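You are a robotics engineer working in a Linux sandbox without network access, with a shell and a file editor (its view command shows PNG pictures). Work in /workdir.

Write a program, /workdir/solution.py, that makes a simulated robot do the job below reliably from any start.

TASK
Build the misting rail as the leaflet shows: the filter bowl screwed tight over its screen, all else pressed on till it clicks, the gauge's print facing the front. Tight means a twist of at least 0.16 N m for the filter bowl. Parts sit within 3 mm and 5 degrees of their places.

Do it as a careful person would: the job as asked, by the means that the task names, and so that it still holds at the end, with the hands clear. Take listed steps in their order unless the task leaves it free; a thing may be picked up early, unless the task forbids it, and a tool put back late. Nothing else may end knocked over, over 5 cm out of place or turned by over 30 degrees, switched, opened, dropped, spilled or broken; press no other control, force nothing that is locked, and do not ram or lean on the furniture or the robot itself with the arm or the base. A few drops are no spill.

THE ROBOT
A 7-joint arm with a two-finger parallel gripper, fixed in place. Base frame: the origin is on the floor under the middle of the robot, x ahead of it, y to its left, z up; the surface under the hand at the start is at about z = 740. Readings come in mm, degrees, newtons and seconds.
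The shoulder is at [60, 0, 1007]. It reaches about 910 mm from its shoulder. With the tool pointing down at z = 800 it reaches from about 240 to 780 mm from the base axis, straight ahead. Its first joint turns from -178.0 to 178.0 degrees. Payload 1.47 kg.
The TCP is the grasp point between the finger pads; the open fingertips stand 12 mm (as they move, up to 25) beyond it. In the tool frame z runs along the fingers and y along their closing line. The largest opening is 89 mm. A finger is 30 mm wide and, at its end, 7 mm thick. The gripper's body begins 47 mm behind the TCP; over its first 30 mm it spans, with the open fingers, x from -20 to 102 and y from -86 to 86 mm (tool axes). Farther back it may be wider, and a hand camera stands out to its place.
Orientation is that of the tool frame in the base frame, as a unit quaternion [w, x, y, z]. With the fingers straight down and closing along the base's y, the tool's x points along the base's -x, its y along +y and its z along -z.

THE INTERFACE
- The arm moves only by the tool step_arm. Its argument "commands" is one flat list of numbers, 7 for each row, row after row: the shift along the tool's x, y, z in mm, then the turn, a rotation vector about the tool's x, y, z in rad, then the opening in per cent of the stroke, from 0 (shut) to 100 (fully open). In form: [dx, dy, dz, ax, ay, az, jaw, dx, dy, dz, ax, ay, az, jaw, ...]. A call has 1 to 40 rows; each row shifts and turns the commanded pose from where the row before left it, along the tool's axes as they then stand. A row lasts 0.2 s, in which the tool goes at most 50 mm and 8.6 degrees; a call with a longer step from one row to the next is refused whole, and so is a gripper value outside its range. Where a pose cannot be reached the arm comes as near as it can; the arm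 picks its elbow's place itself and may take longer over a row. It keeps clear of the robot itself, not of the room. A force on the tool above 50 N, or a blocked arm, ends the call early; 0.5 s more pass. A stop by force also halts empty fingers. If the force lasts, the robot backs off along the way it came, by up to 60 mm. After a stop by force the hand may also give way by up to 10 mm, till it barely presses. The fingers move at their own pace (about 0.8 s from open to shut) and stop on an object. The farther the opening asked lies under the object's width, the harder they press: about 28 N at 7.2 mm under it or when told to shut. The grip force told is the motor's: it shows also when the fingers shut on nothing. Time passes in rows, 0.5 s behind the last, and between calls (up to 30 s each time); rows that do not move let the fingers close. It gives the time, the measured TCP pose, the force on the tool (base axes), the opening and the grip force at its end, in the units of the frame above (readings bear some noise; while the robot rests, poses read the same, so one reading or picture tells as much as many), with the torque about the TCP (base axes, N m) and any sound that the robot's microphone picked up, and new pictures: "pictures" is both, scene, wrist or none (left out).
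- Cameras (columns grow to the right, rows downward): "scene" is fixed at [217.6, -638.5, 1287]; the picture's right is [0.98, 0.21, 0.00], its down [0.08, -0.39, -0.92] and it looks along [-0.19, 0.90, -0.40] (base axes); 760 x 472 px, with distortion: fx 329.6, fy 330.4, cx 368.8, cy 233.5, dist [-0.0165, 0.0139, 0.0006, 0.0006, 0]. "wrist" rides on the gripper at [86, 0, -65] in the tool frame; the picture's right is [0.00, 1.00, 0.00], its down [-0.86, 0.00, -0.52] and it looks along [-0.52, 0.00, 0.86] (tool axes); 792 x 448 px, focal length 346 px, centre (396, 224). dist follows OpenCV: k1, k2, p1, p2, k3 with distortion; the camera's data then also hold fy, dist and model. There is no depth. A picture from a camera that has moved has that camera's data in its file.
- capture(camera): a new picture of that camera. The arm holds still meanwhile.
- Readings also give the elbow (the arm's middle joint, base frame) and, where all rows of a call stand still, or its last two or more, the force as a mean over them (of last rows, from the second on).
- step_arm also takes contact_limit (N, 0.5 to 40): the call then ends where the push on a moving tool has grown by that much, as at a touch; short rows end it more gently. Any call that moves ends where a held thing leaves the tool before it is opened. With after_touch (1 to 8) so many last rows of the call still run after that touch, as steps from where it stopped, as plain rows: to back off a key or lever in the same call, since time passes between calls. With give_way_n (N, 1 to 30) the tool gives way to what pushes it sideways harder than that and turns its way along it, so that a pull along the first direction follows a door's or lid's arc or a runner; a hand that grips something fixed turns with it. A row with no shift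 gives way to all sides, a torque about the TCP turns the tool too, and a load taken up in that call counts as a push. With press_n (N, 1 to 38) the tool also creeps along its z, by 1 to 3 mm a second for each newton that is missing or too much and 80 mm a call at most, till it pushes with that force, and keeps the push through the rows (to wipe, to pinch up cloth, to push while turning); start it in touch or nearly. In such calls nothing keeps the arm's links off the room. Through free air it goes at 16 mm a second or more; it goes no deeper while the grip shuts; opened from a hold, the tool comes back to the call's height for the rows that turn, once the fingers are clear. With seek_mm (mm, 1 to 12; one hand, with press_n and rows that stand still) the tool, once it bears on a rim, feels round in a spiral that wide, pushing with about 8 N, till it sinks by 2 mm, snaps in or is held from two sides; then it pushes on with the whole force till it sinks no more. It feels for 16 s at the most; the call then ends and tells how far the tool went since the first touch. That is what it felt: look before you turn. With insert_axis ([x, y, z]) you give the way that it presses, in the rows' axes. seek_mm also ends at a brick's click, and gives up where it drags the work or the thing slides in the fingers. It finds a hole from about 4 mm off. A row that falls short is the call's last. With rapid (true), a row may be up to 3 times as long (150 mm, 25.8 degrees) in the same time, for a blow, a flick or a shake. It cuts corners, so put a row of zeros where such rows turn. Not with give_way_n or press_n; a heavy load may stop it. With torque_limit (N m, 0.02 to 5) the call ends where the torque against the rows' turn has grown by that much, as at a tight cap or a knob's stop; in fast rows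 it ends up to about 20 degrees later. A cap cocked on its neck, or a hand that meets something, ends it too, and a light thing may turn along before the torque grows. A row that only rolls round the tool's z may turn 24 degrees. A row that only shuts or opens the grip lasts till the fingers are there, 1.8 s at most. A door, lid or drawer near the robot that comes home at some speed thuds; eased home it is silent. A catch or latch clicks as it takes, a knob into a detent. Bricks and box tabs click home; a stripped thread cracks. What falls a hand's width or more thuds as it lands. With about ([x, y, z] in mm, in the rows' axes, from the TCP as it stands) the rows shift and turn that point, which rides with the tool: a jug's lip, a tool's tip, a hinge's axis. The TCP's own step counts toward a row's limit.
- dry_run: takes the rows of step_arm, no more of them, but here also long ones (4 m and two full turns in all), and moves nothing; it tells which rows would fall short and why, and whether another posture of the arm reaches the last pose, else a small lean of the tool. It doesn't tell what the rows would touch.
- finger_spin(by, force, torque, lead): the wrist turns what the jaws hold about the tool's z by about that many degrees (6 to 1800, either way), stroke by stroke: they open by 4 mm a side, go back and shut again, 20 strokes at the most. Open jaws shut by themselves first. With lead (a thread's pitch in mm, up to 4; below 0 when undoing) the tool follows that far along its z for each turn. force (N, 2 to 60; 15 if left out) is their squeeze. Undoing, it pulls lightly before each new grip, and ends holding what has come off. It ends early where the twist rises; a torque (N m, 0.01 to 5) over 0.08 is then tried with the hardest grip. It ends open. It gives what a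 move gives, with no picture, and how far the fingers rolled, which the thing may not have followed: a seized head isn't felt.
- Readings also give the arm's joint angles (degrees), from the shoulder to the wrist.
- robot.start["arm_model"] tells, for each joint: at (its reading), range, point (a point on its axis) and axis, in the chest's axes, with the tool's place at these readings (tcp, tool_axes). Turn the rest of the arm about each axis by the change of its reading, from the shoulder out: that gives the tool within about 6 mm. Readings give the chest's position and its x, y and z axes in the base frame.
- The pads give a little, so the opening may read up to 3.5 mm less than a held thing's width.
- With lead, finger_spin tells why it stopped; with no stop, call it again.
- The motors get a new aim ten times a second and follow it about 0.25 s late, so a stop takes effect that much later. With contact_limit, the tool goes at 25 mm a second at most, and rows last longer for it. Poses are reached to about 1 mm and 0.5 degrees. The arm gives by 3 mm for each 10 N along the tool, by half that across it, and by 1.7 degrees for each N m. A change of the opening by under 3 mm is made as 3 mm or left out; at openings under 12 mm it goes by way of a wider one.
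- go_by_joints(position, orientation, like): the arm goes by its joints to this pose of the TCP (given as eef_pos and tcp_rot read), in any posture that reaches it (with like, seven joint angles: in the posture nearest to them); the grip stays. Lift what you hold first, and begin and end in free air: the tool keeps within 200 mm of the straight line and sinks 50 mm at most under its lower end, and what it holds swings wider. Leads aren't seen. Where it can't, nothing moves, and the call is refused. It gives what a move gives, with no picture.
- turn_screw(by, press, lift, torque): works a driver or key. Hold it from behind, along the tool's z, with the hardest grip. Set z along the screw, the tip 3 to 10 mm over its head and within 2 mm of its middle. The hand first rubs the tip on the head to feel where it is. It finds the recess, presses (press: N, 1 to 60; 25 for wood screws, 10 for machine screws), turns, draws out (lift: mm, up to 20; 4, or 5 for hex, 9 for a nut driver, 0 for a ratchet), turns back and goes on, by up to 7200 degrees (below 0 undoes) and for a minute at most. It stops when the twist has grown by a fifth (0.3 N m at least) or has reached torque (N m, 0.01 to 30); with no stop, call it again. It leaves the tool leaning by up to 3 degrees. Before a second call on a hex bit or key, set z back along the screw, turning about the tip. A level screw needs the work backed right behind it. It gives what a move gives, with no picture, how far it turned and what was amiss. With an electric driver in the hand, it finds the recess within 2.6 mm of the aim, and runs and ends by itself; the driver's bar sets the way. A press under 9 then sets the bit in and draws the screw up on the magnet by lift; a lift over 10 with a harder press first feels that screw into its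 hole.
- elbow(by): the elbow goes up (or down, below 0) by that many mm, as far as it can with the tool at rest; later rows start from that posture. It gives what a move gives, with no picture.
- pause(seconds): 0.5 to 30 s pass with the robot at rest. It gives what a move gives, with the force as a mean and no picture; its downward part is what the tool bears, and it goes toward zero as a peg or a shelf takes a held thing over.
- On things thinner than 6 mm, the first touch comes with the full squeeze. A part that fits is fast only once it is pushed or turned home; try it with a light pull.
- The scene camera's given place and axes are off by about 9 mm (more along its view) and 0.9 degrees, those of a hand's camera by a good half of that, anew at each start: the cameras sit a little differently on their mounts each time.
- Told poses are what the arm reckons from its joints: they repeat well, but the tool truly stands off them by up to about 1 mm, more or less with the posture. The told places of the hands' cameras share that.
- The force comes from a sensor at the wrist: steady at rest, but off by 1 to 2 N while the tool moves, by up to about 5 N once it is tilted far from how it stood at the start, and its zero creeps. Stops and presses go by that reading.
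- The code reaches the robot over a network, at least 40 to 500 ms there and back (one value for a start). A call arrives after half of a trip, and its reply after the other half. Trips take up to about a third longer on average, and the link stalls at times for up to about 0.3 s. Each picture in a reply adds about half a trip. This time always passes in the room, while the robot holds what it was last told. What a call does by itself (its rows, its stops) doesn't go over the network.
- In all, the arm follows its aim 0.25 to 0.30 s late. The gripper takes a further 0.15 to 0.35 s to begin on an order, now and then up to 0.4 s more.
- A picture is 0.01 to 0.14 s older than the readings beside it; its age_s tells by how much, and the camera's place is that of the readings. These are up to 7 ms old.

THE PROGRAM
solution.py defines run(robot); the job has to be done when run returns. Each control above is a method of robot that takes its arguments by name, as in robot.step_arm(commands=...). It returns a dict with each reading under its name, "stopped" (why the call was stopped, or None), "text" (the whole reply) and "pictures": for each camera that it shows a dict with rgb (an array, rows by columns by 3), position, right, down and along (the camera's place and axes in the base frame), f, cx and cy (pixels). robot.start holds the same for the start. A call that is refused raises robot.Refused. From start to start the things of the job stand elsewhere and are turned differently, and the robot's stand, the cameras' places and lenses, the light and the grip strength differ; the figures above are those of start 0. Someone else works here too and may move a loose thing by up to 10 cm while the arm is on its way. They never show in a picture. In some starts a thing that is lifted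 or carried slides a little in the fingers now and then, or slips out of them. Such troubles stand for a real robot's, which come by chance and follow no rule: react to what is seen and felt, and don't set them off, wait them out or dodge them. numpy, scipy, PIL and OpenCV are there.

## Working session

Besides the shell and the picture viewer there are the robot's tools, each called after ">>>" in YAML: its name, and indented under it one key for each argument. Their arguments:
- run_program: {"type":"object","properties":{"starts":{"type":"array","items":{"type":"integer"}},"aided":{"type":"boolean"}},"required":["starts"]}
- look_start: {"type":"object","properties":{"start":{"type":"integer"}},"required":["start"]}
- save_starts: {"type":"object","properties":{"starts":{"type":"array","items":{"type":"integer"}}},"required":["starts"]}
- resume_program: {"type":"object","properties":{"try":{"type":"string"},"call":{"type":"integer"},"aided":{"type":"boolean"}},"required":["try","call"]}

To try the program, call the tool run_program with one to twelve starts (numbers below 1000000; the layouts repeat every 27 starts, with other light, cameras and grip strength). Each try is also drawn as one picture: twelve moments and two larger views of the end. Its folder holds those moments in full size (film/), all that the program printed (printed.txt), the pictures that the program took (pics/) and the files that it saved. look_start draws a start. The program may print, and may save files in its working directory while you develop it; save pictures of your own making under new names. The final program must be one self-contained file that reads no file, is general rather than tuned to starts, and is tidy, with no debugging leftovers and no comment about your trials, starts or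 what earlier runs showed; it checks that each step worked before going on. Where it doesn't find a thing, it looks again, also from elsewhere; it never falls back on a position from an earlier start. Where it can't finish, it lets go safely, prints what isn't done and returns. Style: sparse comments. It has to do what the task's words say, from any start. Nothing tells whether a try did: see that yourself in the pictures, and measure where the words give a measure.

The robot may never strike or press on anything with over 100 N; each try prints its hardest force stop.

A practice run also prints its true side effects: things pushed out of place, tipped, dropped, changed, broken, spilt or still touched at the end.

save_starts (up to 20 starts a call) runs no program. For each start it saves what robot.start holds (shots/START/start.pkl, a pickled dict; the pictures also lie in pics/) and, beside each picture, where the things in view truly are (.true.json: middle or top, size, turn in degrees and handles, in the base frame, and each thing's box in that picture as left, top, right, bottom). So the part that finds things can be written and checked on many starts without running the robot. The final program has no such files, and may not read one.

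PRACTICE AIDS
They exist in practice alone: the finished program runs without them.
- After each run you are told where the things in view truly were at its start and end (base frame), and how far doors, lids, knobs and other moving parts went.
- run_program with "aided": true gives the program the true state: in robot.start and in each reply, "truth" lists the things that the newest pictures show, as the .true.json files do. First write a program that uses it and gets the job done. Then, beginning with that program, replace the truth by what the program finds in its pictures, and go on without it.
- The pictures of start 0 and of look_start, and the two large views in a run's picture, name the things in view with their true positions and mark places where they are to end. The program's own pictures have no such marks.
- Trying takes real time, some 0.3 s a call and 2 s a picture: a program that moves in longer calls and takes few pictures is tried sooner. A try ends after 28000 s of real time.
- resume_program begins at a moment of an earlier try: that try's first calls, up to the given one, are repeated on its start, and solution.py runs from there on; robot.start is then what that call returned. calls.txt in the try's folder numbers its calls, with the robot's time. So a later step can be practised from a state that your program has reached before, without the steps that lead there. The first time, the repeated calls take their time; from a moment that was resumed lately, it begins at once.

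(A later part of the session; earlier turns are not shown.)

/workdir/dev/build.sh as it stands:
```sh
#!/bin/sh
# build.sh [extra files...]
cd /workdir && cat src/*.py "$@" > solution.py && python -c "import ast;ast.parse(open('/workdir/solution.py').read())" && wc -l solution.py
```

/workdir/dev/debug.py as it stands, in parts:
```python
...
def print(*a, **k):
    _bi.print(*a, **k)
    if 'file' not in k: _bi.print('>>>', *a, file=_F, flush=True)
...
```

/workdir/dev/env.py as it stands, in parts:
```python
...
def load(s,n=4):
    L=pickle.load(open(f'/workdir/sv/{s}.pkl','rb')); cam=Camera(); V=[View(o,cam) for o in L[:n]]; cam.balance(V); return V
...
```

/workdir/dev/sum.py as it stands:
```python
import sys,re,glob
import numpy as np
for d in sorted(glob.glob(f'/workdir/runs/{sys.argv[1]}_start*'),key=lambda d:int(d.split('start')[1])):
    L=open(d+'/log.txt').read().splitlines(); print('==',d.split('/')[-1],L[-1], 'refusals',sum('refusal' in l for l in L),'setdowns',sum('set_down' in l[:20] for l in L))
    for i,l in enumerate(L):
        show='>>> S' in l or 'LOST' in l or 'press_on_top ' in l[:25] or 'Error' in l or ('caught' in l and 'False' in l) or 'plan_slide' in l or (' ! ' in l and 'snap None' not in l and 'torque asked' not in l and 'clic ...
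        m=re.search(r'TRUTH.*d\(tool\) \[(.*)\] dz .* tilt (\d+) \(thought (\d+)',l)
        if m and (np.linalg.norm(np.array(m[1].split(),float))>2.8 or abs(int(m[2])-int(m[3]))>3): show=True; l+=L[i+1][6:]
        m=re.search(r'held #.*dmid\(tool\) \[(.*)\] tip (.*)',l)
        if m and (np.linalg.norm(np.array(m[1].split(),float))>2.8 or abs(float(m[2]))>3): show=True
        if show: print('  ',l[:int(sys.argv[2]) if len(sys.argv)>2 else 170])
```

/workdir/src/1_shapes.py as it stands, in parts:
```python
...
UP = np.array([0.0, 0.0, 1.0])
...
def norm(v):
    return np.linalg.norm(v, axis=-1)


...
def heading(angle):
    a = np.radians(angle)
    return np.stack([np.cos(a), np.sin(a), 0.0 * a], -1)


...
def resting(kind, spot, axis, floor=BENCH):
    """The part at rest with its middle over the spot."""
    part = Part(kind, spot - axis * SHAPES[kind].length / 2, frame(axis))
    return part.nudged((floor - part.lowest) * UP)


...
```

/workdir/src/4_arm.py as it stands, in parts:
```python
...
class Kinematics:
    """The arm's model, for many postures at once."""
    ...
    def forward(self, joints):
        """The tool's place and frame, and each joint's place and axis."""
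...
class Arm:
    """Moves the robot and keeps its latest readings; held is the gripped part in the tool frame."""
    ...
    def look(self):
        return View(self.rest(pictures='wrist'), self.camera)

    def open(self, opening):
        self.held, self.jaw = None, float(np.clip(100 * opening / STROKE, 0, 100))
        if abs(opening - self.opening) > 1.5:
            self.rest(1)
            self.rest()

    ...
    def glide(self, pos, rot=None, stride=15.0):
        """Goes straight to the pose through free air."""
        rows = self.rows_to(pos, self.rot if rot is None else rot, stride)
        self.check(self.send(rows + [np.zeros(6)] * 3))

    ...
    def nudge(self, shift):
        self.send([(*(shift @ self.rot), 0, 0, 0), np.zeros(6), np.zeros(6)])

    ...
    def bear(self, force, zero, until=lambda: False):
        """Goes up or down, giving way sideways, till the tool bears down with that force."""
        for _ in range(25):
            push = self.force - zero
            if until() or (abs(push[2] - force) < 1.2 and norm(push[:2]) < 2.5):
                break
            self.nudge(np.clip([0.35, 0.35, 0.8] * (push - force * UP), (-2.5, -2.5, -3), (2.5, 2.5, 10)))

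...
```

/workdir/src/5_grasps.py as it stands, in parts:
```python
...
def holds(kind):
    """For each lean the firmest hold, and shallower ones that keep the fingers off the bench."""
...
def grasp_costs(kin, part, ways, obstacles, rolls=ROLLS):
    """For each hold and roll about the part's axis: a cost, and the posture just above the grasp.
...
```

>>> run_program:
  starts: [206,207,208,209,210,211,212]

```text
start 206: the program ran to its end; ended at 938 s after 494 calls; force stops 0; side effects: none; picture: runs/046_start206/film.png
truly, at the start (base frame, mm): mist manifold middle [640.0, 229.0, 768.0], turned 130.0 degrees; filter screen middle [263.0, 453.0, 757.0], turned -114.0 degrees; filter bowl middle [383.0, 491.0, 759.0], turned 80.0 degrees; valve wheel middle [271.0, 569.0, 753.0], turned 135.0 degrees; pressure gauge middle [298.0, 292.0, 755.0], turned -22.0 degrees; long riser middle [441.0, 163.0, 808.0], turned -37.0 degrees; blue nozzle middle [542.0, -31.0, 750.0], turned 88.0 degrees; short riser middle [547.0, 84.0, 788.0], turned -37.0 degrees; orange nozzle middle [563.0, 153.0, 750.0], turned -17.0 degrees; short riser middle [511.0, 110.0, 788.0], turned -37.0 degrees; orange nozzle middle [410.0, 377.0, 750.0], turned 94.0 degrees; long riser middle [476.0, 137.0, 808.0], turned -37.0 degrees; blue nozzle middle [623.0, 30.0, 750.0], turned 161.0 degrees; misting rail leaflet middle [684.0, 446.0, 873.0], turned -43.0 degrees; peg strip middle [494.0, 124.0, 753.0], turned -37.0 degrees
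truly, at the end (base frame, mm): mist manifold middle [640.0, 229.0, 768.0], turned 130.0 degrees; filter screen middle [724.0, 127.0, 801.0], turned -124.0 degrees; filter bowl middle [724.0, 127.0, 804.0], turned -57.0 degrees; valve wheel middle [689.0, 170.0, 789.0], turned 35.0 degrees; pressure gauge middle [654.0, 212.0, 791.0], turned 129.0 degrees; long riser middle [622.0, 251.0, 830.0], turned -36.0 degrees; blue nozzle middle [542.0, 348.0, 885.0], turned -140.0 degrees; short riser middle [596.0, 283.0, 810.0], turned -17.0 degrees; orange nozzle middle [569.0, 315.0, 845.0], turned 130.0 degrees; short riser middle [569.0, 315.0, 810.0], turned -69.0 degrees; orange nozzle middle [596.0, 283.0, 845.0], turned -149.0 degrees; long riser middle [542.0, 348.0, 830.0], turned -17.0 degrees; blue nozzle middle [622.0, 251.0, 885.0], turned -151.0 degrees
The misting rail is built.

start 207: the program ran to its end; ended at 923 s after 516 calls; force stops 0; side effects: none; picture: runs/046_start207/film.png
truly, at the start (base frame, mm): mist manifold middle [622.0, 249.0, 768.0], turned -85.0 degrees; filter screen middle [583.0, 540.0, 757.0], turned -96.0 degrees; filter bowl middle [559.0, 477.0, 759.0], turned -47.0 degrees; valve wheel middle [434.0, 476.0, 753.0], turned -29.0 degrees; pressure gauge middle [447.0, 334.0, 755.0], turned 137.0 degrees; long riser middle [419.0, 255.0, 808.0], turned -87.0 degrees; blue nozzle middle [423.0, -10.0, 750.0], turned -170.0 degrees; short riser middle [426.0, 123.0, 788.0], turned -87.0 degrees; orange nozzle middle [530.0, 8.0, 750.0], turned -64.0 degrees; short riser middle [423.0, 167.0, 788.0], turned -87.0 degrees; orange nozzle middle [341.0, 143.0, 750.0], turned -89.0 degrees; long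 riser middle [421.0, 211.0, 808.0], turned -87.0 degrees; blue nozzle middle [469.0, 39.0, 750.0], turned 112.0 degrees
truly, at the end (base frame, mm): mist manifold middle [622.0, 249.0, 768.0], turned -85.0 degrees; filter screen middle [610.0, 380.0, 801.0], turned -112.0 degrees; filter bowl middle [610.0, 381.0, 804.0], turned 134.0 degrees; valve wheel middle [615.0, 326.0, 789.0], turned -34.0 degrees; pressure gauge middle [620.0, 271.0, 791.0], turned -85.0 degrees; long riser middle [624.0, 221.0, 830.0], turned -103.0 degrees; blue nozzle middle [635.0, 96.0, 885.0], turned -75.0 degrees; short riser middle [627.0, 179.0, 810.0], turned -93.0 degrees; orange nozzle middle [628.0, 179.0, 845.0], turned -166.0 degrees; short riser middle [631.0, 137.0, 810.0], turned -113.0 degrees; orange nozzle middle [631.0, 137.0, 845.0], turned -74.0 degrees; long riser middle [635.0, 96.0, 830.0], turned -112.0 degrees; blue nozzle middle [624.0, 221.0, 885.0], turned -156.0 degrees
The misting rail is built.

start 208: the program ran to its end; ended at 1347 s after 597 calls; force stops 0; side effects: none; picture: runs/046_start208/film.png
truly, at the start (base frame, mm): mist manifold middle [473.0, 256.0, 768.0], turned 56.0 degrees; filter screen middle [56.0, 647.0, 757.0], turned -62.0 degrees; filter bowl middle [164.0, 792.0, 767.0], turned -41.0 degrees; valve wheel middle [81.0, 798.0, 753.0], turned -42.0 degrees; pressure gauge middle [112.0, 575.0, 755.0], turned -130.0 degrees; long riser middle [127.0, 460.0, 808.0], turned -38.0 degrees; blue nozzle middle [301.0, 397.0, 750.0], turned -30.0 degrees; short riser middle [231.0, 378.0, 788.0], turned -38.0 degrees; orange nozzle middle [100.0, 401.0, 750.0], turned -167.0 degrees; short riser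 middle [196.0, 405.0, 788.0], turned -38.0 degrees; orange nozzle middle [341.0, 332.0, 750.0], turned 176.0 degrees; long riser middle [161.0, 433.0, 808.0], turned -38.0 degrees; blue nozzle middle [144.0, 296.0, 750.0], turned -150.0 degrees; peg strip middle [179.0, 419.0, 753.0], turned -38.0 degrees; misting rail leaflet middle [386.0, 607.0, 873.0], turned -43.0 degrees
truly, at the end (base frame, mm): mist manifold middle [472.0, 256.0, 768.0], turned 56.0 degrees; filter screen middle [398.0, 146.0, 801.0], turned -147.0 degrees; filter bowl middle [398.0, 146.0, 804.0], turned -163.0 degrees; valve wheel middle [429.0, 192.0, 789.0], turned 135.0 degrees; pressure gauge middle [460.0, 238.0, 791.0], turned 57.0 degrees; long riser middle [558.0, 384.0, 830.0], turned -112.0 degrees; blue nozzle middle [488.0, 279.0, 885.0], turned 126.0 degrees; short riser middle [511.0, 314.0, 810.0], turned -71.0 degrees; orange nozzle middle [511.0, 314.0, 846.0], turned 146.0 degrees; short riser middle [535.0, 349.0, 810.0], turned -144.0 degrees; orange nozzle middle [534.0, 349.0, 845.0], turned -44.0 degrees; long riser middle [488.0, 279.0, 830.0], turned -82.0 degrees; blue nozzle middle [558.0, 384.0, 885.0], turned -37.0 degrees
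Setback: the filter screen is not where it was seen.
Setback: the short riser is not where it was seen.
The misting rail is built.

start 209: the program ran to its end; ended at 1061 s after 579 calls; force stops 0; side effects: none; picture: runs/046_start209/film.png
truly, at the start (base frame, mm): mist manifold middle [646.0, 283.0, 768.0], turned -96.0 degrees; filter screen middle [494.0, 547.0, 757.0], turned 74.0 degrees; filter bowl middle [627.0, 640.0, 759.0], turned 55.0 degrees; valve wheel middle [401.0, 399.0, 753.0], turned 125.0 degrees; pressure gauge middle [429.0, 510.0, 755.0], turned -71.0 degrees; long riser middle [472.0, 383.0, 808.0], turned -92.0 degrees; blue nozzle middle [487.0, 480.0, 750.0], turned 163.0 degrees; short riser middle [468.0, 251.0, 788.0], turned -92.0 degrees; orange nozzle middle [544.0, 276.0, 750.0], turned 130.0 degrees; short riser middle [469.0, 295.0, 788.0], turned -92.0 degrees; orange nozzle middle [446.0, 186.0, 750.0], turned -172.0 degrees; long riser middle [471.0, 339.0, 808.0], turned -92.0 degrees; blue nozzle middle [384.0, 216.0, 750.0], turned 168.0 degrees; peg strip middle [470.0, 317.0, 753.0], turned -92.0 degrees
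truly, at the end (base frame, mm): mist manifold middle [604.0, 285.0, 768.0], turned -96.0 degrees; filter screen middle [616.0, 416.0, 801.0], turned 68.0 degrees; filter bowl middle [617.0, 416.0, 804.0], turned -148.0 degrees; valve wheel middle [611.0, 361.0, 789.0], turned 160.0 degrees; pressure gauge middle [606.0, 306.0, 791.0], turned -95.0 degrees; long riser middle [601.0, 257.0, 830.0], turned -108.0 degrees; blue nozzle middle [601.0, 257.0, 885.0], turned 115.0 degrees; short riser middle [597.0, 215.0, 810.0], turned -97.0 degrees; orange nozzle middle [597.0, 215.0, 845.0], turned 135.0 degrees; short riser middle [593.0, 173.0, 810.0], turned -86.0 degrees; orange nozzle middle [593.0, 173.0, 845.0], turned -96.0 degrees; long riser middle [589.0, 131.0, 830.0], turned -117.0 degrees; blue nozzle middle [589.0, 131.0, 885.0], turned -85.0 degrees
The misting rail is built.

start 210: the program ran to its end; ended at 1224 s after 655 calls; force stops 0; side effects: none; picture: runs/046_start210/film.png
truly, at the start (base frame, mm): mist manifold middle [622.0, 329.0, 768.0], turned -90.0 degrees; filter screen middle [654.0, 550.0, 757.0], turned -155.0 degrees; filter bowl middle [718.0, 559.0, 759.0], turned -9.0 degrees; valve wheel middle [478.0, 489.0, 753.0], turned 112.0 degrees; pressure gauge middle [493.0, 562.0, 755.0], turned -139.0 degrees; long riser middle [526.0, 415.0, 808.0], turned -99.0 degrees; blue nozzle middle [701.0, 214.0, 750.0], turned 149.0 degrees; short riser middle [506.0, 285.0, 788.0], turned -99.0 degrees; orange nozzle middle [412.0, 151.0, 750.0], turned -101.0 degrees; short riser middle [512.0, 328.0, 788.0], turned -99.0 degrees; orange nozzle middle [443.0, 49.0, 750.0], turned -135.0 degrees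; long riser middle [519.0, 372.0, 808.0], turned -99.0 degrees; blue nozzle middle [449.0, 316.0, 750.0], turned -106.0 degrees; pale slat middle [623.0, -245.0, 747.0], turned 1.0 degrees; pale slat middle [623.0, -295.0, 747.0], turned -1.0 degrees; pale slat middle [623.0, -345.0, 747.0], turned -1.0 degrees
truly, at the end (base frame, mm): mist manifold middle [606.0, 306.0, 768.0], turned -90.0 degrees; filter screen middle [605.0, 438.0, 801.0], turned -96.0 degrees; filter bowl middle [605.0, 438.0, 804.0], turned 84.0 degrees; valve wheel middle [606.0, 383.0, 789.0], turned 104.0 degrees; pressure gauge middle [606.0, 328.0, 791.0], turned -90.0 degrees; long riser middle [606.0, 278.0, 830.0], turned -119.0 degrees; blue nozzle middle [606.0, 151.0, 885.0], turned -88.0 degrees; short riser middle [606.0, 194.0, 810.0], turned -98.0 degrees; orange nozzle middle [606.0, 194.0, 845.0], turned -89.0 degrees; short riser middle [606.0, 236.0, 810.0], turned -109.0 degrees; orange nozzle middle [606.0, 236.0, 845.0], turned -159.0 degrees; long riser middle [606.0, 152.0, 830.0], turned -119.0 degrees; blue nozzle middle [606.0, 278.0, 885.0], turned 120.0 degrees
The misting rail is built.

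start 211: the program ran to its end; ended at 1180 s after 639 calls; force stops 0; side effects: none; picture: runs/046_start211/film.png
truly, at the start (base frame, mm): mist manifold middle [676.0, 333.0, 768.0], turned -89.0 degrees; filter screen middle [551.0, 447.0, 757.0], turned 15.0 degrees; valve wheel middle [444.0, 190.0, 753.0], turned 109.0 degrees; pressure gauge middle [564.0, 504.0, 755.0], turned -23.0 degrees; long riser middle [538.0, 369.0, 808.0], turned -92.0 degrees; blue nozzle middle [484.0, 75.0, 750.0], turned -151.0 degrees; short riser middle [533.0, 238.0, 788.0], turned -92.0 degrees; orange nozzle middle [608.0, 21.0, 750.0], turned -13.0 degrees; short riser middle [535.0, 282.0, 788.0], turned -92.0 degrees; orange nozzle middle [593.0, 179.0, 750.0], turned 59.0 degrees; long riser middle [536.0, 326.0, 808.0], turned -92.0 degrees; blue nozzle middle [615.0, 105.0, 750.0], turned 109.0 degrees; peg strip middle [535.0, 304.0, 753.0], turned -92.0 degrees
truly, at the end (base frame, mm): mist manifold middle [630.0, 281.0, 768.0], turned -88.0 degrees; filter screen middle [626.0, 412.0, 801.0], turned -2.0 degrees; filter bowl middle [626.0, 413.0, 804.0], turned 150.0 degrees; valve wheel middle [628.0, 358.0, 789.0], turned 130.0 degrees; pressure gauge middle [629.0, 303.0, 791.0], turned -88.0 degrees; long riser middle [631.0, 253.0, 830.0], turned -111.0 degrees; blue nozzle middle [635.0, 127.0, 885.0], turned -168.0 degrees; short riser middle [632.0, 211.0, 810.0], turned -100.0 degrees; orange nozzle middle [632.0, 211.0, 845.0], turned -169.0 degrees; short riser middle [633.0, 169.0, 810.0], turned -79.0 degrees; orange nozzle middle [633.0, 169.0, 845.0], turned -52.0 degrees; long riser middle [635.0, 127.0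, 830.0], turned -111.0 degrees; blue nozzle middle [631.0, 253.0, 885.0], turned 132.0 degrees
Setback: the blue nozzle is not where it was seen.
The misting rail is built.

start 212: the program ran to its end; ended at 1122 s after 534 calls; force stops 0; side effects: none; picture: runs/046_start212/film.png
truly, at the start (base frame, mm): mist manifold middle [672.0, 54.0, 768.0], turned -87.0 degrees; filter screen middle [622.0, 434.0, 757.0], turned -59.0 degrees; filter bowl middle [690.0, 573.0, 759.0], turned -72.0 degrees; valve wheel middle [679.0, 449.0, 753.0], turned 152.0 degrees; pressure gauge middle [429.0, 419.0, 755.0], turned -126.0 degrees; long riser middle [456.0, 169.0, 808.0], turned -75.0 degrees; blue nozzle middle [582.0, 235.0, 750.0], turned -155.0 degrees; short riser middle [491.0, 41.0, 788.0], turned -75.0 degrees; orange nozzle middle [585.0, 162.0, 750.0], turned -85.0 degrees; short riser middle [480.0, 84.0, 788.0], turned -75.0 degrees; orange nozzle middle [581.0, 356.0, 750.0], turned -123.0 degrees; long riser middle [468.0, 126.0, 808.0], turned -75.0 degrees; blue nozzle middle [527.0, 302.0, 750.0], turned -162.0 degrees; blue seedling pot middle [478.0, 710.0, 787.0], turned 9.0 degrees
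truly, at the end (base frame, mm): mist manifold middle [672.0, 54.0, 768.0], turned -87.0 degrees; filter screen middle [665.0, 186.0, 801.0], turned -69.0 degrees; filter bowl middle [665.0, 186.0, 804.0], turned -20.0 degrees; valve wheel middle [668.0, 131.0, 789.0], turned 174.0 degrees; pressure gauge middle [671.0, 76.0, 791.0], turned -87.0 degrees; long riser middle [679.0, -99.0, 830.0], turned -102.0 degrees; blue nozzle middle [673.0, 26.0, 885.0], turned 93.0 degrees; short riser middle [675.0, -15.0, 810.0], turned -81.0 degrees; orange nozzle middle [677.0, -57.0, 845.0], turned 170.0 degrees; short riser middle [677.0, -57.0, 810.0], turned -112.0 degrees; orange nozzle middle [675.0, -15.0, 845.0], turned -178.0 degrees; long riser middle [673.0, 26.0, 830.0], turned -91.0 degrees; blue nozzle middle [680.0, -99.0, 885.0], turned -97.0 degrees
The misting rail is built.
```

```bash
cd /workdir; python dev/sum.py 046 130 | head -50; grep -n ">>> Setback" -B4 -A4 runs/046_start208/log.txt | grep -v "bear\|refusal" | cut -c1-200
```

```text
== 046_start206 [938] END done 12 cpu 51 refusals 3 setdowns 1
== 046_start207 [923] END done 12 cpu 54 refusals 4 setdowns 2
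== 046_start208 [1347] END done 12 cpu 132 refusals 1 setdowns 1
   >>> Setback: the filter screen is not where it was seen.
   >>> Setback: the short riser is not where it was seen.
   [1111]   held #79 n1 m0.66 dmid(tool) [-3.1 -0.7  2.4] tip -12.8
   [1115]   held #80 n2 m0.63 dmid(tool) [-1.  -0.1 -0.3] tip -11.6
   [1141] caught  -> False z 844.3 
   [1162] caught  -> False z 844.9 
== 046_start209 [1061] END done 12 cpu 80 refusals 2 setdowns 4
   [85] plan_slide (696.00) -> ([-45.   5.   0.] (orange nozzle@[551.5 265.2 750. ]/[-0.65, 0.76, 0.0]) .)  
== 046_start210 [1224] END done 12 cpu 87 refusals 3 setdowns 6
   [90] plan_slide (696.00) -> ([-15. -35.   0.] () .)  
   [437]   held #33 n1 m0.61 dmid(tool) [-3.1 -0.8  1.8] tip -0.4
   [440]   held #34 n2 m0.61 dmid(tool) [-2.7 -0.9  1.7] tip -0.4
   [1028] caught  -> False z 843.1 
   [1184]   held #62 n1 m0.41 dmid(tool) [-1.8  1.4 -1.7] tip -0.0
== 046_start211 [1180] END done 12 cpu 73 refusals 3 setdowns 4
   [95] plan_slide (696.00) -> ([-45. -65.   0.] (orange nozzle@[586.1 165.9 750. ]/[0.51, 0.86, 0.0] blue nozzle@[619.9  91.1 750. ]
   >>> Setback: the blue nozzle is not where it was seen.
   [150] plan_slide (696.00) -> ([-45. -65.   0.] () .)  
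== 046_start212 [1122] END done 12 cpu 59 refusals 1 setdowns 2
   [962] caught  -> False z 883.2 
   [1032]   held #52 n1 m0.75 dmid(tool) [-2.7 -1.   3.2] tip -12.2
   [1036]   held #53 n2 m0.75 dmid(tool) [-2.8 -1.   3.3] tip -12.2
   [1062] caught  -> False z 881.6 
   [1082] caught  -> False z 881.6 
2-[155] adopt  -> None ['long riser'] 
3-[155] survey () -> None rail [474.9 258.   56.1] mount [ 3.6  3.7  0.1  0.6 -0.4  0.5] lf 3 spots 961 missing ['long riser'] 28s
4-[155] plan (filter screen@[ 56.6 645.2 740. ] filter screen@[399.5 145.8 784. ] ()) -> (hold(0,w19,c0.5) . . None)  
5-[176] sight  -> (0.00 None) #33 
6:>>> Setback: the filter screen is not where it was seen.
7-[226] examine (filter screen@[  1.8 570.3 740. ] 0.61) -> (0.68 filter screen@[  1.6 570.1 740. ]) #39 2s
8-[226] adopt  -> None ['long riser'] 
9-[243] examine (long riser@[144.7 449.7 740. ] 0.54) -> (0.68 long riser@[127.6 459.2 754.5]) #42 3s
10-[243] adopt  -> None ['long riser'] 
--
79-[715] plan (short riser@[126.5 458.1 755. ] short riser@[535.7 348.4 776. ] ()) -> (hold(-15,w16,c1.9) . . None)  
80-[723] sight  -> (0.29 short riser@[124.8 435.5 755. ]) #59 
81-[723] plan (short riser@[124.8 435.5 755. ] short riser@[535.7 348.4 776. ] ()) -> (hold(-15,w16,c1.9) . . None)  
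82-[728] sight  -> (0.23 short riser@[106.2 425.4 755. ]) #60 
83:>>> Setback: the short riser is not where it was seen.
84-[796] examine (long riser@[127.6 458.5 755. ] 0.70) -> (0.71 long riser@[127.5 458.6 755. ]) #66 3s
85-[796] adopt  -> None ['short riser'] 
86-[814] examine (short riser@[196.5 404.6 755. ] 0.51) -> (0.56 short riser@[196.4 404.7 755. ]) #69 3s
87-[814] adopt  -> None [] 
```

>>> run_program:
  starts: [213,214,215,216,217,218,219]

```text
start 213: the program ran to its end; ended at 976 s after 533 calls; force stops 0; side effects: none; picture: runs/047_start213/film.png
truly, at the start (base frame, mm): mist manifold middle [658.0, 203.0, 768.0], turned -82.0 degrees; filter screen middle [479.0, 519.0, 757.0], turned -118.0 degrees; filter bowl middle [637.0, 546.0, 767.0], turned -112.0 degrees; valve wheel middle [598.0, 458.0, 753.0], turned -121.0 degrees; pressure gauge middle [512.0, 355.0, 755.0], turned -60.0 degrees; long riser middle [500.0, 257.0, 808.0], turned -85.0 degrees; blue nozzle middle [442.0, 151.0, 750.0], turned 176.0 degrees; short riser middle [511.0, 125.0, 788.0], turned -85.0 degrees; orange nozzle middle [488.0, 12.0, 750.0], turned -42.0 degrees; short riser middle [507.0, 169.0, 788.0], turned -85.0 degrees; orange nozzle middle [545.0, 63.0, 750.0], turned -132.0 degrees; long riser middle [503.0, 213.0, 808.0], turned -85.0 degrees; blue nozzle middle [756.0, 210.0, 750.0], turned -136.0 degrees; peg strip middle [505.0, 191.0, 753.0], turned -85.0 degrees
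truly, at the end (base frame, mm): mist manifold middle [658.0, 203.0, 768.0], turned -82.0 degrees; filter screen middle [638.0, 334.0, 801.0], turned -143.0 degrees; filter bowl middle [639.0, 334.0, 804.0], turned -121.0 degrees; valve wheel middle [647.0, 279.0, 789.0], turned -135.0 degrees; pressure gauge middle [655.0, 225.0, 791.0], turned -81.0 degrees; long riser middle [681.0, 51.0, 830.0], turned -107.0 degrees; blue nozzle middle [662.0, 175.0, 885.0], turned -161.0 degrees; short riser middle [668.0, 134.0, 810.0], turned -86.0 degrees; orange nozzle middle [674.0, 92.0, 845.0], turned -81.0 degrees; short riser middle [674.0, 92.0, 810.0], turned -107.0 degrees; orange nozzle middle [668.0, 134.0, 845.0], turned -161.0 degrees; long riser middle [662.0, 175.0, 830.0], turned -98.0 degrees; blue nozzle middle [681.0, 51.0, 885.0], turned 156.0 degrees
Setback: the valve wheel is not where it was seen.
The misting rail is built.

start 214: the program ran to its end; ended at 946 s after 558 calls; force stops 0; side effects: none; picture: runs/047_start214/film.png
truly, at the start (base frame, mm): mist manifold middle [709.0, 222.0, 768.0], turned -89.0 degrees; filter screen middle [513.0, 459.0, 757.0], turned -38.0 degrees; filter bowl middle [598.0, 408.0, 759.0], turned -129.0 degrees; valve wheel middle [456.0, 314.0, 753.0], turned 29.0 degrees; pressure gauge middle [515.0, 383.0, 755.0], turned -146.0 degrees; long riser middle [535.0, 148.0, 808.0], turned -91.0 degrees; blue nozzle middle [601.0, 228.0, 750.0], turned -98.0 degrees; short riser middle [531.0, 16.0, 788.0], turned -91.0 degrees; orange nozzle middle [458.0, 147.0, 750.0], turned 59.0 degrees; short riser middle [532.0, 60.0, 788.0], turned -91.0 degrees; orange nozzle middle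 [510.0, -94.0, 750.0], turned -32.0 degrees; long riser middle [534.0, 104.0, 808.0], turned -91.0 degrees; blue nozzle middle [457.0, -2.0, 750.0], turned -85.0 degrees; peg strip middle [533.0, 82.0, 753.0], turned -91.0 degrees
truly, at the end (base frame, mm): mist manifold middle [678.0, 202.0, 768.0], turned -89.0 degrees; filter screen middle [674.0, 334.0, 801.0], turned -56.0 degrees; filter bowl middle [675.0, 334.0, 804.0], turned -143.0 degrees; valve wheel middle [676.0, 279.0, 789.0], turned 39.0 degrees; pressure gauge middle [677.0, 224.0, 791.0], turned -89.0 degrees; long riser middle [681.0, 48.0, 830.0], turned -99.0 degrees; blue nozzle middle [681.0, 48.0, 885.0], turned 170.0 degrees; short riser middle [679.0, 132.0, 810.0], turned -79.0 degrees; orange nozzle middle [680.0, 90.0, 845.0], turned -89.0 degrees; short riser middle [680.0, 90.0, 810.0], turned -110.0 degrees; orange nozzle middle [679.0, 132.0, 845.0], turned -168.0 degrees; long riser middle [678.0, 174.0, 830.0], turned -89.0 degrees; blue nozzle middle [678.0, 174.0, 885.0], turned -168.0 degrees
The misting rail is built.

start 215: the program ran to its end; ended at 923 s after 473 calls; force stops 0; side effects: none; picture: runs/047_start215/film.png
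truly, at the start (base frame, mm): mist manifold middle [702.0, 55.0, 768.0], turned 94.0 degrees; filter screen middle [573.0, 524.0, 757.0], turned -111.0 degrees; filter bowl middle [662.0, 483.0, 767.0], turned -79.0 degrees; valve wheel middle [560.0, 439.0, 753.0], turned 90.0 degrees; pressure gauge middle [589.0, 303.0, 755.0], turned 19.0 degrees; long riser middle [514.0, 264.0, 808.0], turned -92.0 degrees; blue nozzle middle [511.0, -99.0, 750.0], turned 55.0 degrees; short riser middle [509.0, 132.0, 788.0], turned -92.0 degrees; orange nozzle middle [579.0, -16.0, 750.0], turned -96.0 degrees; short riser middle [511.0, 176.0, 788.0], turned -92.0 degrees; orange nozzle middle [473.0, 73.0, 750.0], turned 9.0 degrees; long riser middle [512.0, 220.0, 808.0], turned -92.0 degrees; blue nozzle middle [606.0, 44.0, 750.0], turned 86.0 degrees; pale slat middle [673.0, -395.0, 747.0], turned 1.0 degrees; pale slat middle [673.0, -445.0, 747.0], turned -1.0 degrees; pale slat middle [673.0, -495.0, 747.0], turned -1.0 degrees
truly, at the end (base frame, mm): mist manifold middle [702.0, 55.0, 768.0], turned 94.0 degrees; filter screen middle [710.0, -77.0, 801.0], turned -176.0 degrees; filter bowl middle [710.0, -77.0, 804.0], turned 18.0 degrees; valve wheel middle [707.0, -22.0, 789.0], turned 37.0 degrees; pressure gauge middle [703.0, 33.0, 791.0], turned 94.0 degrees; long riser middle [691.0, 209.0, 830.0], turned -107.0 degrees; blue nozzle middle [700.0, 83.0, 885.0], turned -176.0 degrees; short riser middle [697.0, 125.0, 810.0], turned -96.0 degrees; orange nozzle middle [697.0, 125.0, 845.0], turned -176.0 degrees; short riser middle [694.0, 167.0, 810.0], turned -118.0 degrees; orange nozzle middle [694.0, 167.0, 845.0], turned -165.0 degrees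; long riser middle [700.0, 83.0, 830.0], turned -107.0 degrees; blue nozzle middle [691.0, 208.0, 885.0], turned 100.0 degrees
The misting rail is built.

start 216: the program ran to its end; ended at 968 s after 551 calls; force stops 0; side effects: none; picture: runs/047_start216/film.png
truly, at the start (base frame, mm): mist manifold middle [560.0, 332.0, 768.0], turned -37.0 degrees; filter screen middle [288.0, 344.0, 757.0], turned -18.0 degrees; filter bowl middle [469.0, 578.0, 759.0], turned 60.0 degrees; valve wheel middle [285.0, 566.0, 753.0], turned -153.0 degrees; pressure gauge middle [387.0, 263.0, 755.0], turned 53.0 degrees; long riser middle [489.0, 235.0, 808.0], turned -74.0 degrees; blue nozzle middle [619.0, 71.0, 750.0], turned 152.0 degrees; short riser middle [525.0, 108.0, 788.0], turned -74.0 degrees; orange nozzle middle [659.0, 23.0, 750.0], turned 17.0 degrees; short riser middle [513.0, 151.0, 788.0], turned -74.0 degrees; orange nozzle middle [837.0, 147.0, 750.0], turned 123.0 degrees; long riser middle [501.0, 193.0, 808.0], turned -74.0 degrees; blue nozzle middle [557.0, -14.0, 750.0], turned -85.0 degrees; peg strip middle [507.0, 172.0, 753.0], turned -74.0 degrees; misting rail leaflet middle [732.0, 445.0, 873.0], turned -47.0 degrees
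truly, at the end (base frame, mm): mist manifold middle [560.0, 331.0, 768.0], turned -36.0 degrees; filter screen middle [453.0, 409.0, 801.0], turned -33.0 degrees; filter bowl middle [454.0, 410.0, 804.0], turned -125.0 degrees; valve wheel middle [498.0, 377.0, 789.0], turned -150.0 degrees; pressure gauge middle [542.0, 344.0, 791.0], turned -36.0 degrees; long riser middle [684.0, 240.0, 830.0], turned -82.0 degrees; blue nozzle middle [582.0, 315.0, 885.0], turned -147.0 degrees; short riser middle [616.0, 290.0, 810.0], turned -62.0 degrees; orange nozzle middle [616.0, 290.0, 845.0], turned -146.0 degrees; short riser middle [650.0, 265.0, 810.0], turned -81.0 degrees; orange nozzle middle [650.0, 265.0, 845.0], turned -83.0 degrees; long riser middle [582.0, 315.0, 830.0], turned -71.0 degrees; blue nozzle middle [683.0, 240.0, 885.0], turned 174.0 degrees
The misting rail is built.

start 217: the program ran to its end; ended at 1331 s after 619 calls; force stops 0; side effects: none; picture: runs/047_start217/film.png
truly, at the start (base frame, mm): mist manifold middle [617.0, 322.0, 768.0], turned -109.0 degrees; filter screen middle [493.0, 547.0, 757.0], turned -119.0 degrees; filter bowl middle [689.0, 584.0, 767.0], turned -68.0 degrees; valve wheel middle [461.0, 608.0, 753.0], turned 117.0 degrees; pressure gauge middle [420.0, 382.0, 755.0], turned -50.0 degrees; long riser middle [478.0, 307.0, 808.0], turned -94.0 degrees; blue nozzle middle [409.0, -14.0, 750.0], turned -22.0 degrees; short riser middle [469.0, 175.0, 788.0], turned -94.0 degrees; orange nozzle middle [471.0, 67.0, 750.0], turned -71.0 degrees; short riser middle [472.0, 219.0, 788.0], turned -94.0 degrees; orange nozzle middle [632.0, 102.0, 750.0], turned 35.0 degrees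; long riser middle [475.0, 263.0, 808.0], turned -94.0 degrees; blue nozzle middle [394.0, 210.0, 750.0], turned 177.0 degrees; peg strip middle [473.0, 241.0, 753.0], turned -94.0 degrees
truly, at the end (base frame, mm): mist manifold middle [591.0, 279.0, 768.0], turned -108.0 degrees; filter screen middle [632.0, 403.0, 801.0], turned -134.0 degrees; filter bowl middle [632.0, 404.0, 804.0], turned -13.0 degrees; valve wheel middle [615.0, 352.0, 789.0], turned 98.0 degrees; pressure gauge middle [598.0, 300.0, 791.0], turned -108.0 degrees; long riser middle [583.0, 252.0, 830.0], turned -102.0 degrees; blue nozzle middle [543.0, 132.0, 885.0], turned -68.0 degrees; short riser middle [570.0, 212.0, 810.0], turned -91.0 degrees; orange nozzle middle [557.0, 172.0, 845.0], turned -107.0 degrees; short riser middle [557.0, 172.0, 810.0], turned -101.0 degrees; orange nozzle middle [570.0, 212.0, 845.0], turned 152.0 degrees; long riser middle [543.0, 132.0, 830.0], turned -112.0 degrees; blue nozzle middle [583.0, 252.0, 885.0], turned 119.0 degrees; peg strip middle [473.0, 241.0, 753.0], turned -94.0 degrees
Setback: the filter bowl is not where it was seen.
Setback: the filter bowl had to be dragged clear.
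Setback: the filter bowl had to be dragged clear.
The misting rail is built.

start 218: the program ran to its end; ended at 951 s after 502 calls; force stops 0; side effects: none; picture: runs/047_start218/film.png
truly, at the start (base frame, mm): mist manifold middle [301.0, 501.0, 768.0], turned -171.0 degrees; filter screen middle [-11.0, 559.0, 757.0], turned -84.0 degrees; filter bowl middle [68.0, 569.0, 759.0], turned 10.0 degrees; valve wheel middle [-10.0, 621.0, 753.0], turned -34.0 degrees; pressure gauge middle [132.0, 314.0, 755.0], turned 46.0 degrees; long riser middle [321.0, 385.0, 808.0], turned -25.0 degrees; blue nozzle middle [525.0, 478.0, 750.0], turned -87.0 degrees; short riser middle [441.0, 329.0, 788.0], turned -25.0 degrees; orange nozzle middle [580.0, 399.0, 750.0], turned -64.0 degrees; short riser middle [401.0, 347.0, 788.0], turned -25.0 degrees; orange nozzle middle [587.0, 343.0, 750.0], turned -2.0 degrees; long riser middle [361.0, 366.0, 808.0], turned -25.0 degrees; blue nozzle middle [521.0, 295.0, 750.0], turned -18.0 degrees; misting rail leaflet middle [378.0, 720.0, 873.0], turned 2.0 degrees; peg strip middle [381.0, 357.0, 753.0], turned -25.0 degrees
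truly, at the end (base frame, mm): mist manifold middle [301.0, 501.0, 768.0], turned -171.0 degrees; filter screen middle [431.0, 521.0, 801.0], turned -125.0 degrees; filter bowl middle [432.0, 522.0, 804.0], turned -29.0 degrees; valve wheel middle [377.0, 513.0, 789.0], turned -55.0 degrees; pressure gauge middle [323.0, 505.0, 791.0], turned -171.0 degrees; long riser middle [149.0, 477.0, 830.0], turned -6.0 degrees; blue nozzle middle [273.0, 497.0, 885.0], turned -6.0 degrees; short riser middle [232.0, 490.0, 810.0], turned 2.0 degrees; orange nozzle middle [232.0, 490.0, 845.0], turned -83.0 degrees; short riser middle [191.0, 484.0, 810.0], turned 4.0 degrees; orange nozzle middle [191.0, 484.0, 845.0], turned 170.0 degrees; long riser middle [274.0, 497.0, 830.0], turned -5.0 degrees; blue nozzle middle [149.0, 477.0, 887.0], turned -150.0 degrees
The misting rail is built.

start 219: the program ran to its end; ended at 1101 s after 582 calls; force stops 0; side effects: none; picture: runs/047_start219/film.png
truly, at the start (base frame, mm): mist manifold middle [195.0, 619.0, 768.0], turned -179.0 degrees; filter screen middle [-84.0, 602.0, 757.0], turned -46.0 degrees; filter bowl middle [27.0, 459.0, 767.0], turned 33.0 degrees; valve wheel middle [84.0, 534.0, 753.0], turned -83.0 degrees; pressure gauge middle [-1.0, 526.0, 755.0], turned 97.0 degrees; long riser middle [136.0, 453.0, 808.0], turned -10.0 degrees; blue nozzle middle [429.0, 493.0, 750.0], turned 97.0 degrees; short riser middle [266.0, 432.0, 788.0], turned -10.0 degrees; orange nozzle middle [349.0, 480.0, 750.0], turned 90.0 degrees; short riser middle [223.0, 439.0, 788.0], turned -10.0 degrees; orange nozzle middle [370.0, 407.0, 750.0], turned -78.0 degrees; long riser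 middle [179.0, 446.0, 808.0], turned -10.0 degrees; blue nozzle middle [272.0, 532.0, 750.0], turned 64.0 degrees; peg strip middle [201.0, 442.0, 753.0], turned -10.0 degrees; blue seedling pot middle [-210.0, 428.0, 787.0], turned 99.0 degrees; misting rail leaflet middle [184.0, 800.0, 873.0], turned 5.0 degrees
truly, at the end (base frame, mm): mist manifold middle [195.0, 619.0, 768.0], turned -179.0 degrees; filter screen middle [326.0, 620.0, 801.0], turned -83.0 degrees; filter bowl middle [327.0, 620.0, 804.0], turned 5.0 degrees; valve wheel middle [272.0, 620.0, 789.0], turned -132.0 degrees; pressure gauge middle [217.0, 619.0, 791.0], turned -180.0 degrees; long riser middle [41.0, 617.0, 830.0], turned 1.0 degrees; blue nozzle middle [167.0, 618.0, 885.0], turned -99.0 degrees; short riser middle [125.0, 618.0, 810.0], turned 10.0 degrees; orange nozzle middle [83.0, 617.0, 845.0], turned -59.0 degrees; short riser middle [83.0, 617.0, 810.0], turned -9.0 degrees; orange nozzle middle [125.0, 618.0, 845.0], turned -90.0 degrees; long riser middle [167.0, 618.0, 830.0], turned 1.0 degrees; blue nozzle middle [41.0, 617.0, 885.0], turned -121.0 degrees
Setback: the valve wheel is not where it was seen.
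Setback: the valve wheel is not where it was seen.
Setback: the long riser left the fingers.
The misting rail is built.
```

```bash
cd /workdir && python dev/sum.py 047 130 | head -50; tail -22 runs/047_start218/log.txt | cut -c1-170;  grep -n ">>> Setback" -B4 -A3 runs/047_start217/log.txt | grep -v "refusal" | cut -c1-200; grep -h "LANDED" runs/04[467]*/log.txt | grep nozzle | awk '{print $NF}' | sort -n | uniq -c | awk '{printf "%s:%s ",$2,$1}'
```

```text
== 047_start213 [976] END done 12 cpu 56 refusals 3 setdowns 2
   >>> Setback: the valve wheel is not where it was seen.
== 047_start214 [946] END done 12 cpu 48 refusals 3 setdowns 2
   [82] plan_slide (696.00) -> ([-30. -30.   0.] () .)  
== 047_start215 [923] END done 12 cpu 46 refusals 1 setdowns 1
== 047_start216 [968] END done 12 cpu 70 refusals 1 setdowns 4
== 047_start217 [1331] END done 12 cpu 90 refusals 3 setdowns 2
   [100] plan_slide (696.00) -> ([-25. -55.   0.] () .)  
   >>> Setback: the filter bowl is not where it was seen.
   >>> Setback: the filter bowl had to be dragged clear.
   >>> Setback: the filter bowl had to be dragged clear.
== 047_start218 [951] END done 12 cpu 53 refusals 5 setdowns 1
== 047_start219 [1101] END done 12 cpu 84 refusals 2 setdowns 2
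   >>> Setback: the valve wheel is not where it was seen.
   >>> Setback: the valve wheel is not where it was seen.
   [582]    ! None the held thing left the tool; the commanded pose is now the measured one
   [582]   LOST long riser from [178.4 446.2 906.9] at [174.9 584.9 929.9] ['run', 'build', 'next_step', 'fit', 'carry', 'travel', 's
   >>> Setback: the long riser left the fingers.
[856]   bear 30: moved [ 0.   0.1 -9.4] F [ 0.3 -0.1 12.6] 7s
[859]   LANDED blue nozzle lean 75 err x -0.2 y -0.3 z -0.4
[859]   bear 0.5: moved [0. 0. 0.] F [-0.6  0.1  0.2] 0s
[864] plan (blue nozzle@[506.3 297.2 750. ]/[0.96, -0.28, 0.0] blue nozzle@[148.2 476.5 871. ] ()) -> (hold(90,w20,c1.2) . . None)  
[871] sight  -> (0.80 blue nozzle@[507.  298.7 750. ]/[0.95, -0.3, 0.0]) #50 
[882]   shut 19.4
[885]   refusal go_by_joints it found no way there; nothing moved [ 37.1  30.3  -2.  100.   -5.8  57.7  56.4] [104.   -3.7  16.1 142.9 -81.   96.4 139.7]
[904]   held #51 n1 m0.61 dmid(tool) [-1.5  0.3 -1.4] tip -0.0
[907]   held #52 n1 m0.57 dmid(tool) [ 0.  -0.1  0. ] tip -0.0
[907] sight_support  -> ([-1.7 -0.3  0. ] .)  
[915]   feel True left [ 0.8  0.3 12.2] F [0.2 1.9 0.1]
[916]   bear 5: moved [-0.1  0.7 -1.2] F [ 0.8 -0.8  4.5] 1s
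[918]   bear 0: moved [-0.1 -0.3  1.9] F [0.6 0.4 0.3] 1s
[924] caught  -> True z 878.3 
[924]   press from depth allowance 11.3
[930]    ! snap None
[930]   bear 30: moved [ 0.   0.2 -9. ] F [-0.3  0.7  9.6] 5s
[932]   LANDED blue nozzle lean 90 err x -1.2 y 0.1 z 0.9
[932]   bear 0.5: moved [0. 0. 0.] F [-0.3 -0.5 -0. ] 0s
[937]   refusal go_by_joints it found no way there; nothing moved [101.2  22.5  12.8 130.1 -88.8  96.3 152.4] [100.  -16.   15.  127.8 -84.3  93.5 112.4]
>>> The misting rail is built.
[951] END done 12 cpu 53
18-[217]   LANDED filter screen lean 0 err x -0.4 y 0.3 z 0.2
19-[217]   bear 0.5: moved [0. 0. 0.] F [0.4 0.7 0.8] 0s
20-[223] plan (filter bowl@[687.6 582.6 740. ] filter bowl@[632.6 402.9 777. ] ()) -> (hold(45,w38,c0.4) . . filter bowl@[456. 468. 740.])  
21-[235] sight  -> (0.00 None) #23 
22:>>> Setback: the filter bowl is not where it was seen.
23-[271] examine (filter bowl@[756.8 562.5 740. ] 0.51) -> (0.54 filter bowl@[757.3 562.2 740. ]) #29 4s
24-[271] adopt  -> None [] 
25-[271] plan (filter bowl@[757.3 562.2 740. ] filter bowl@[632.6 402.9 777. ] ()) -> None  
26-[271] plan_drag (filter bowl@[757.3 562.2 740. ]) -> (. ([745.9 555.6 817.9] .) [-39.  -22.5   0. ])  2s
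27-[295]   feel True left [ 0.2 -0.2  8.2] F [-0.3  0.8  0.4]
28-[295] touch ([745.9 555.6 817.9] .) -> [-0.4  0.8 -0. ]  
29-[298]   bear 4: moved [ 0.1  0.5 -0.4] F [-0.1 -0.3  3. ] 3s
30:>>> Setback: the filter bowl had to be dragged clear.
31-[347] examine (filter bowl@[757.5 594.5 759.3]/[-0.87, -0.5, 0.0] 0.52) -> (0.49 filter bowl@[757.8 594.7 759.3]/[-0.87, -0.5, 0.0]) #35 4s
32-[347] adopt  -> None [] 
33-[347] plan (filter bowl@[757.8 594.7 759.3]/[-0.87, -0.5, 0.0] filter bowl@[632.6 402.9 777. ] ()) -> None  5s
34-[347] plan_drag (filter bowl@[757.8 594.7 759.3]/[-0.87, -0.5, 0.0]) -> (. ([723.  574.8 802.2] .) [-39.  -22.5   0. ])  2s
35-[373]   feel True left [-0.1  0.6  7.8] F [-0.5  0.8  0.9]
36-[373] touch ([723.  574.8 802.2] .) -> [-0.5  0.8 -0. ]  
37-[376]   bear 4: moved [-0.1  0.2 -0.3] F [0.5 0.4 3.5] 3s
38:>>> Setback: the filter bowl had to be dragged clear.
39-[424] examine (filter bowl@[722.2 570.2 759.3]/[-0.84, -0.54, 0.0] 0.47) -> (0.48 filter bowl@[721.8 570.2 759.3]/[-0.84, -0.54, 0.0]) #41 3s
40-[424] adopt  -> None [] 
41-[424] plan (filter bowl@[721.8 570.2 759.3]/[-0.84, -0.54, 0.0] filter bowl@[632.6 402.9 777. ] ()) -> (hold(-45,w38,c0.4) . . filter bowl@[475.1 448.9 759.3]/[-0.71, 0.71, 0.0])  
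-5.6:1 -4.6:1 -3.3:1 -2.0:1 -1.8:1 -1.7:1 -1.6:1 -1.5:3 -1.4:1 -1.2:1 -1.1:4 -1.0:4 -0.9:6 -0.8:2 -0.7:4 -0.6:3 -0.5:6 -0.4:7 -0.3:4 -0.2:2 -0.1:3 0.0:2 0.1:2 0.2:3 0.3:2 0.4:1 0.6:1 0.7:2 0.9:1 1.0:1 1.2:1 1.9:2 2.0:1 
```

```bash
cd /workdir && awk '$2>926 && $2<936' runs/047_start218/calls.txt; cat > dev/y1.py <<'E'

def run(robot):
    arm = Arm(robot); arm.jaw = 0.0
    np.set_printoptions(precision=1, suppress=True)
    print(arm.pos, arm.force)
    for i in range(4):
        arm.nudge(-1.5 * UP); print(arm.pos, arm.force)
    arm.bear(0.5, np.array([0, 1.9, 0.]) * 0 + [0.2, 1.9, 0.1]); arm.open(32); arm.glide(arm.pos + 45 * UP); arm.look()
E
dev/build.sh dev/y1.py; cat > /tmp/t.py <<'E'
exec(open('/workdir/dev/env.py').read())
S=pickle.load(open(sorted(glob.glob('/workdir/shots/*/start.pkl'))[0],'rb')); k=Kinematics(S)
print(k.points,k.limits,k.tcp)
q=np.zeros((400,7)); q[:,3]=np.linspace(*k.limits[3],400); P=k.forward(q)[2]; d=norm(P[:,5]-k.shoulder); print(d.max(), q[d.argmax(),3], [(round(a),round(b)) for a,b in zip(q[::10,3],d[::10])][:14])
for kind,ax in (('filter bowl',UP),('filter bowl',heading(0.)),('filter bowl',heading(90.)),('filter bowl',heading(180.)),('filter screen',UP),('valve wheel',UP),('pressure gauge',UP),('blue nozzle',heading(0.)),('blue nozzle',heading(90.))):
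    ways=holds(kind)
    for r in range(840,960,4):
        p=resting(kind,np.array([60.+r,0,740]),ax); c=grasp_costs(k,p,ways,[])[0]
        if np.isinf(c.min()): break
        w=ways[np.unravel_index(c.argmin(),c.shape)[0]]
    print(kind,ax,r-4,w.lean,w.part.foot)
E
python /tmp/t.py
```

```text
483 927.0 s step_arm
484 928.3 s step_arm
485 929.6 s step_arm
486 930.9 s step_arm
487 932.2 s step_arm
488 933.5 s step_arm
489 934.6 s step_arm
2152 solution.py
[[  60.1    0.1 1007. ]
 [  60.1    0.1 1007. ]
 [  62.     8.  1299.9]
 [  74.1   59.  1298.4]
 [ 154.6  399.  1333.7]
 [ 154.6  399.  1333.7]
 [ 172.2  473.  1236.7]] [[-175.  175.]
 [-116.  118.]
 [-175.  175.]
 [  -3.  181.]
 [-175.  175.]
 [ -95.  178.]
 [-175.  175.]] [ 172.2  473.  1086.9]
648.8007607916309 22.82456140350877 [(-3, 632), (2, 638), (6, 642), (11, 645), (15, 647), (20, 649), (25, 649), (29, 648), (34, 646), (39, 643), (43, 639), (48, 634), (52, 628), (57, 621)]
filter bowl [0. 0. 1.] 884 60.00000000000002 [-20.22   0.    29.06]
filter bowl [1. 0. 0.] 884 150.0 [-13.25   0.    -6.41]
filter bowl [0. 1. 0.] 884 -75.0 [ 1.04 27.   15.63]
filter bowl [-1.  0.  0.] 880 -30.00000000000001 [11.25  0.   36.03]
filter screen [0. 0. 1.] 892 60.00000000000002 [-13.72   0.    33.16]
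valve wheel [0. 0. 1.] 888 60.00000000000002 [-16.45   0.    30.73]
pressure gauge [0. 0. 1.] 884 60.00000000000002 [-17.32   0.    26.2 ]
blue nozzle [1. 0. 0.] 888 150.0 [-12.75   0.    14.43]
blue nozzle [0. 1. 0.] 880 -44.99999999999999 [-9.7  13.5  19.35]
```

>>> resume_program:
  try: "047_start218"
  call: 485

```text
start 218: the program ran to its end; ended at 939 s after 10 calls; force stops 0; side effects: none; picture: runs/048_start218/film.png
truly, at the start (base frame, mm): mist manifold middle [301.0, 501.0, 768.0], turned -171.0 degrees; filter screen middle [-11.0, 559.0, 757.0], turned -84.0 degrees; filter bowl middle [68.0, 569.0, 759.0], turned 10.0 degrees; valve wheel middle [-10.0, 621.0, 753.0], turned -34.0 degrees; pressure gauge middle [132.0, 314.0, 755.0], turned 46.0 degrees; long riser middle [321.0, 385.0, 808.0], turned -25.0 degrees; blue nozzle middle [525.0, 478.0, 750.0], turned -87.0 degrees; short riser middle [441.0, 329.0, 788.0], turned -25.0 degrees; orange nozzle middle [580.0, 399.0, 750.0], turned -64.0 degrees; short riser middle [401.0, 347.0, 788.0], turned -25.0 degrees; orange nozzle middle [587.0, 343.0, 750.0], turned -2.0 degrees; long riser middle [361.0, 366.0, 808.0], turned -25.0 degrees; blue nozzle middle [521.0, 295.0, 750.0], turned -18.0 degrees; misting rail leaflet middle [378.0, 720.0, 873.0], turned 2.0 degrees; peg strip middle [381.0, 357.0, 753.0], turned -25.0 degrees
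truly, at the end (base frame, mm): mist manifold middle [301.0, 501.0, 768.0], turned -171.0 degrees; filter screen middle [431.0, 521.0, 801.0], turned -125.0 degrees; filter bowl middle [432.0, 522.0, 804.0], turned -28.0 degrees; valve wheel middle [377.0, 513.0, 789.0], turned -55.0 degrees; pressure gauge middle [323.0, 504.0, 792.0], turned -171.0 degrees; long riser middle [149.0, 477.0, 830.0], turned -6.0 degrees; blue nozzle middle [273.0, 497.0, 885.0], turned -35.0 degrees; short riser middle [232.0, 490.0, 811.0], turned -3.0 degrees; orange nozzle middle [232.0, 491.0, 846.0], turned -84.0 degrees; short riser middle [191.0, 484.0, 810.0], turned 3.0 degrees; orange nozzle middle [191.0, 484.0, 845.0], turned -154.0 degrees; long riser middle [274.0, 497.0, 830.0], turned -5.0 degrees; blue nozzle middle [149.0, 477.0, 885.0], turned -147.0 degrees; peg strip middle [381.0, 357.0, 753.0], turned -25.0 degrees; pink seedling pot middle [-175.0, 478.0, 787.0], turned 81.0 degrees; misting rail leaflet middle [378.0, 720.0, 873.0], turned 2.0 degrees
[127.8 469.9 883.7] [-2.1 -1.  13. ]
[127.9 469.8 880.2] [-2.3 -0.8  9.6]
[127.9 469.9 880.1] [-2.7 -1.6 12.7]
[127.9 470.  880. ] [-3.  -2.3 15. ]
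[128.  470.2 879.8] [-2.9 -2.8 18.3]
```

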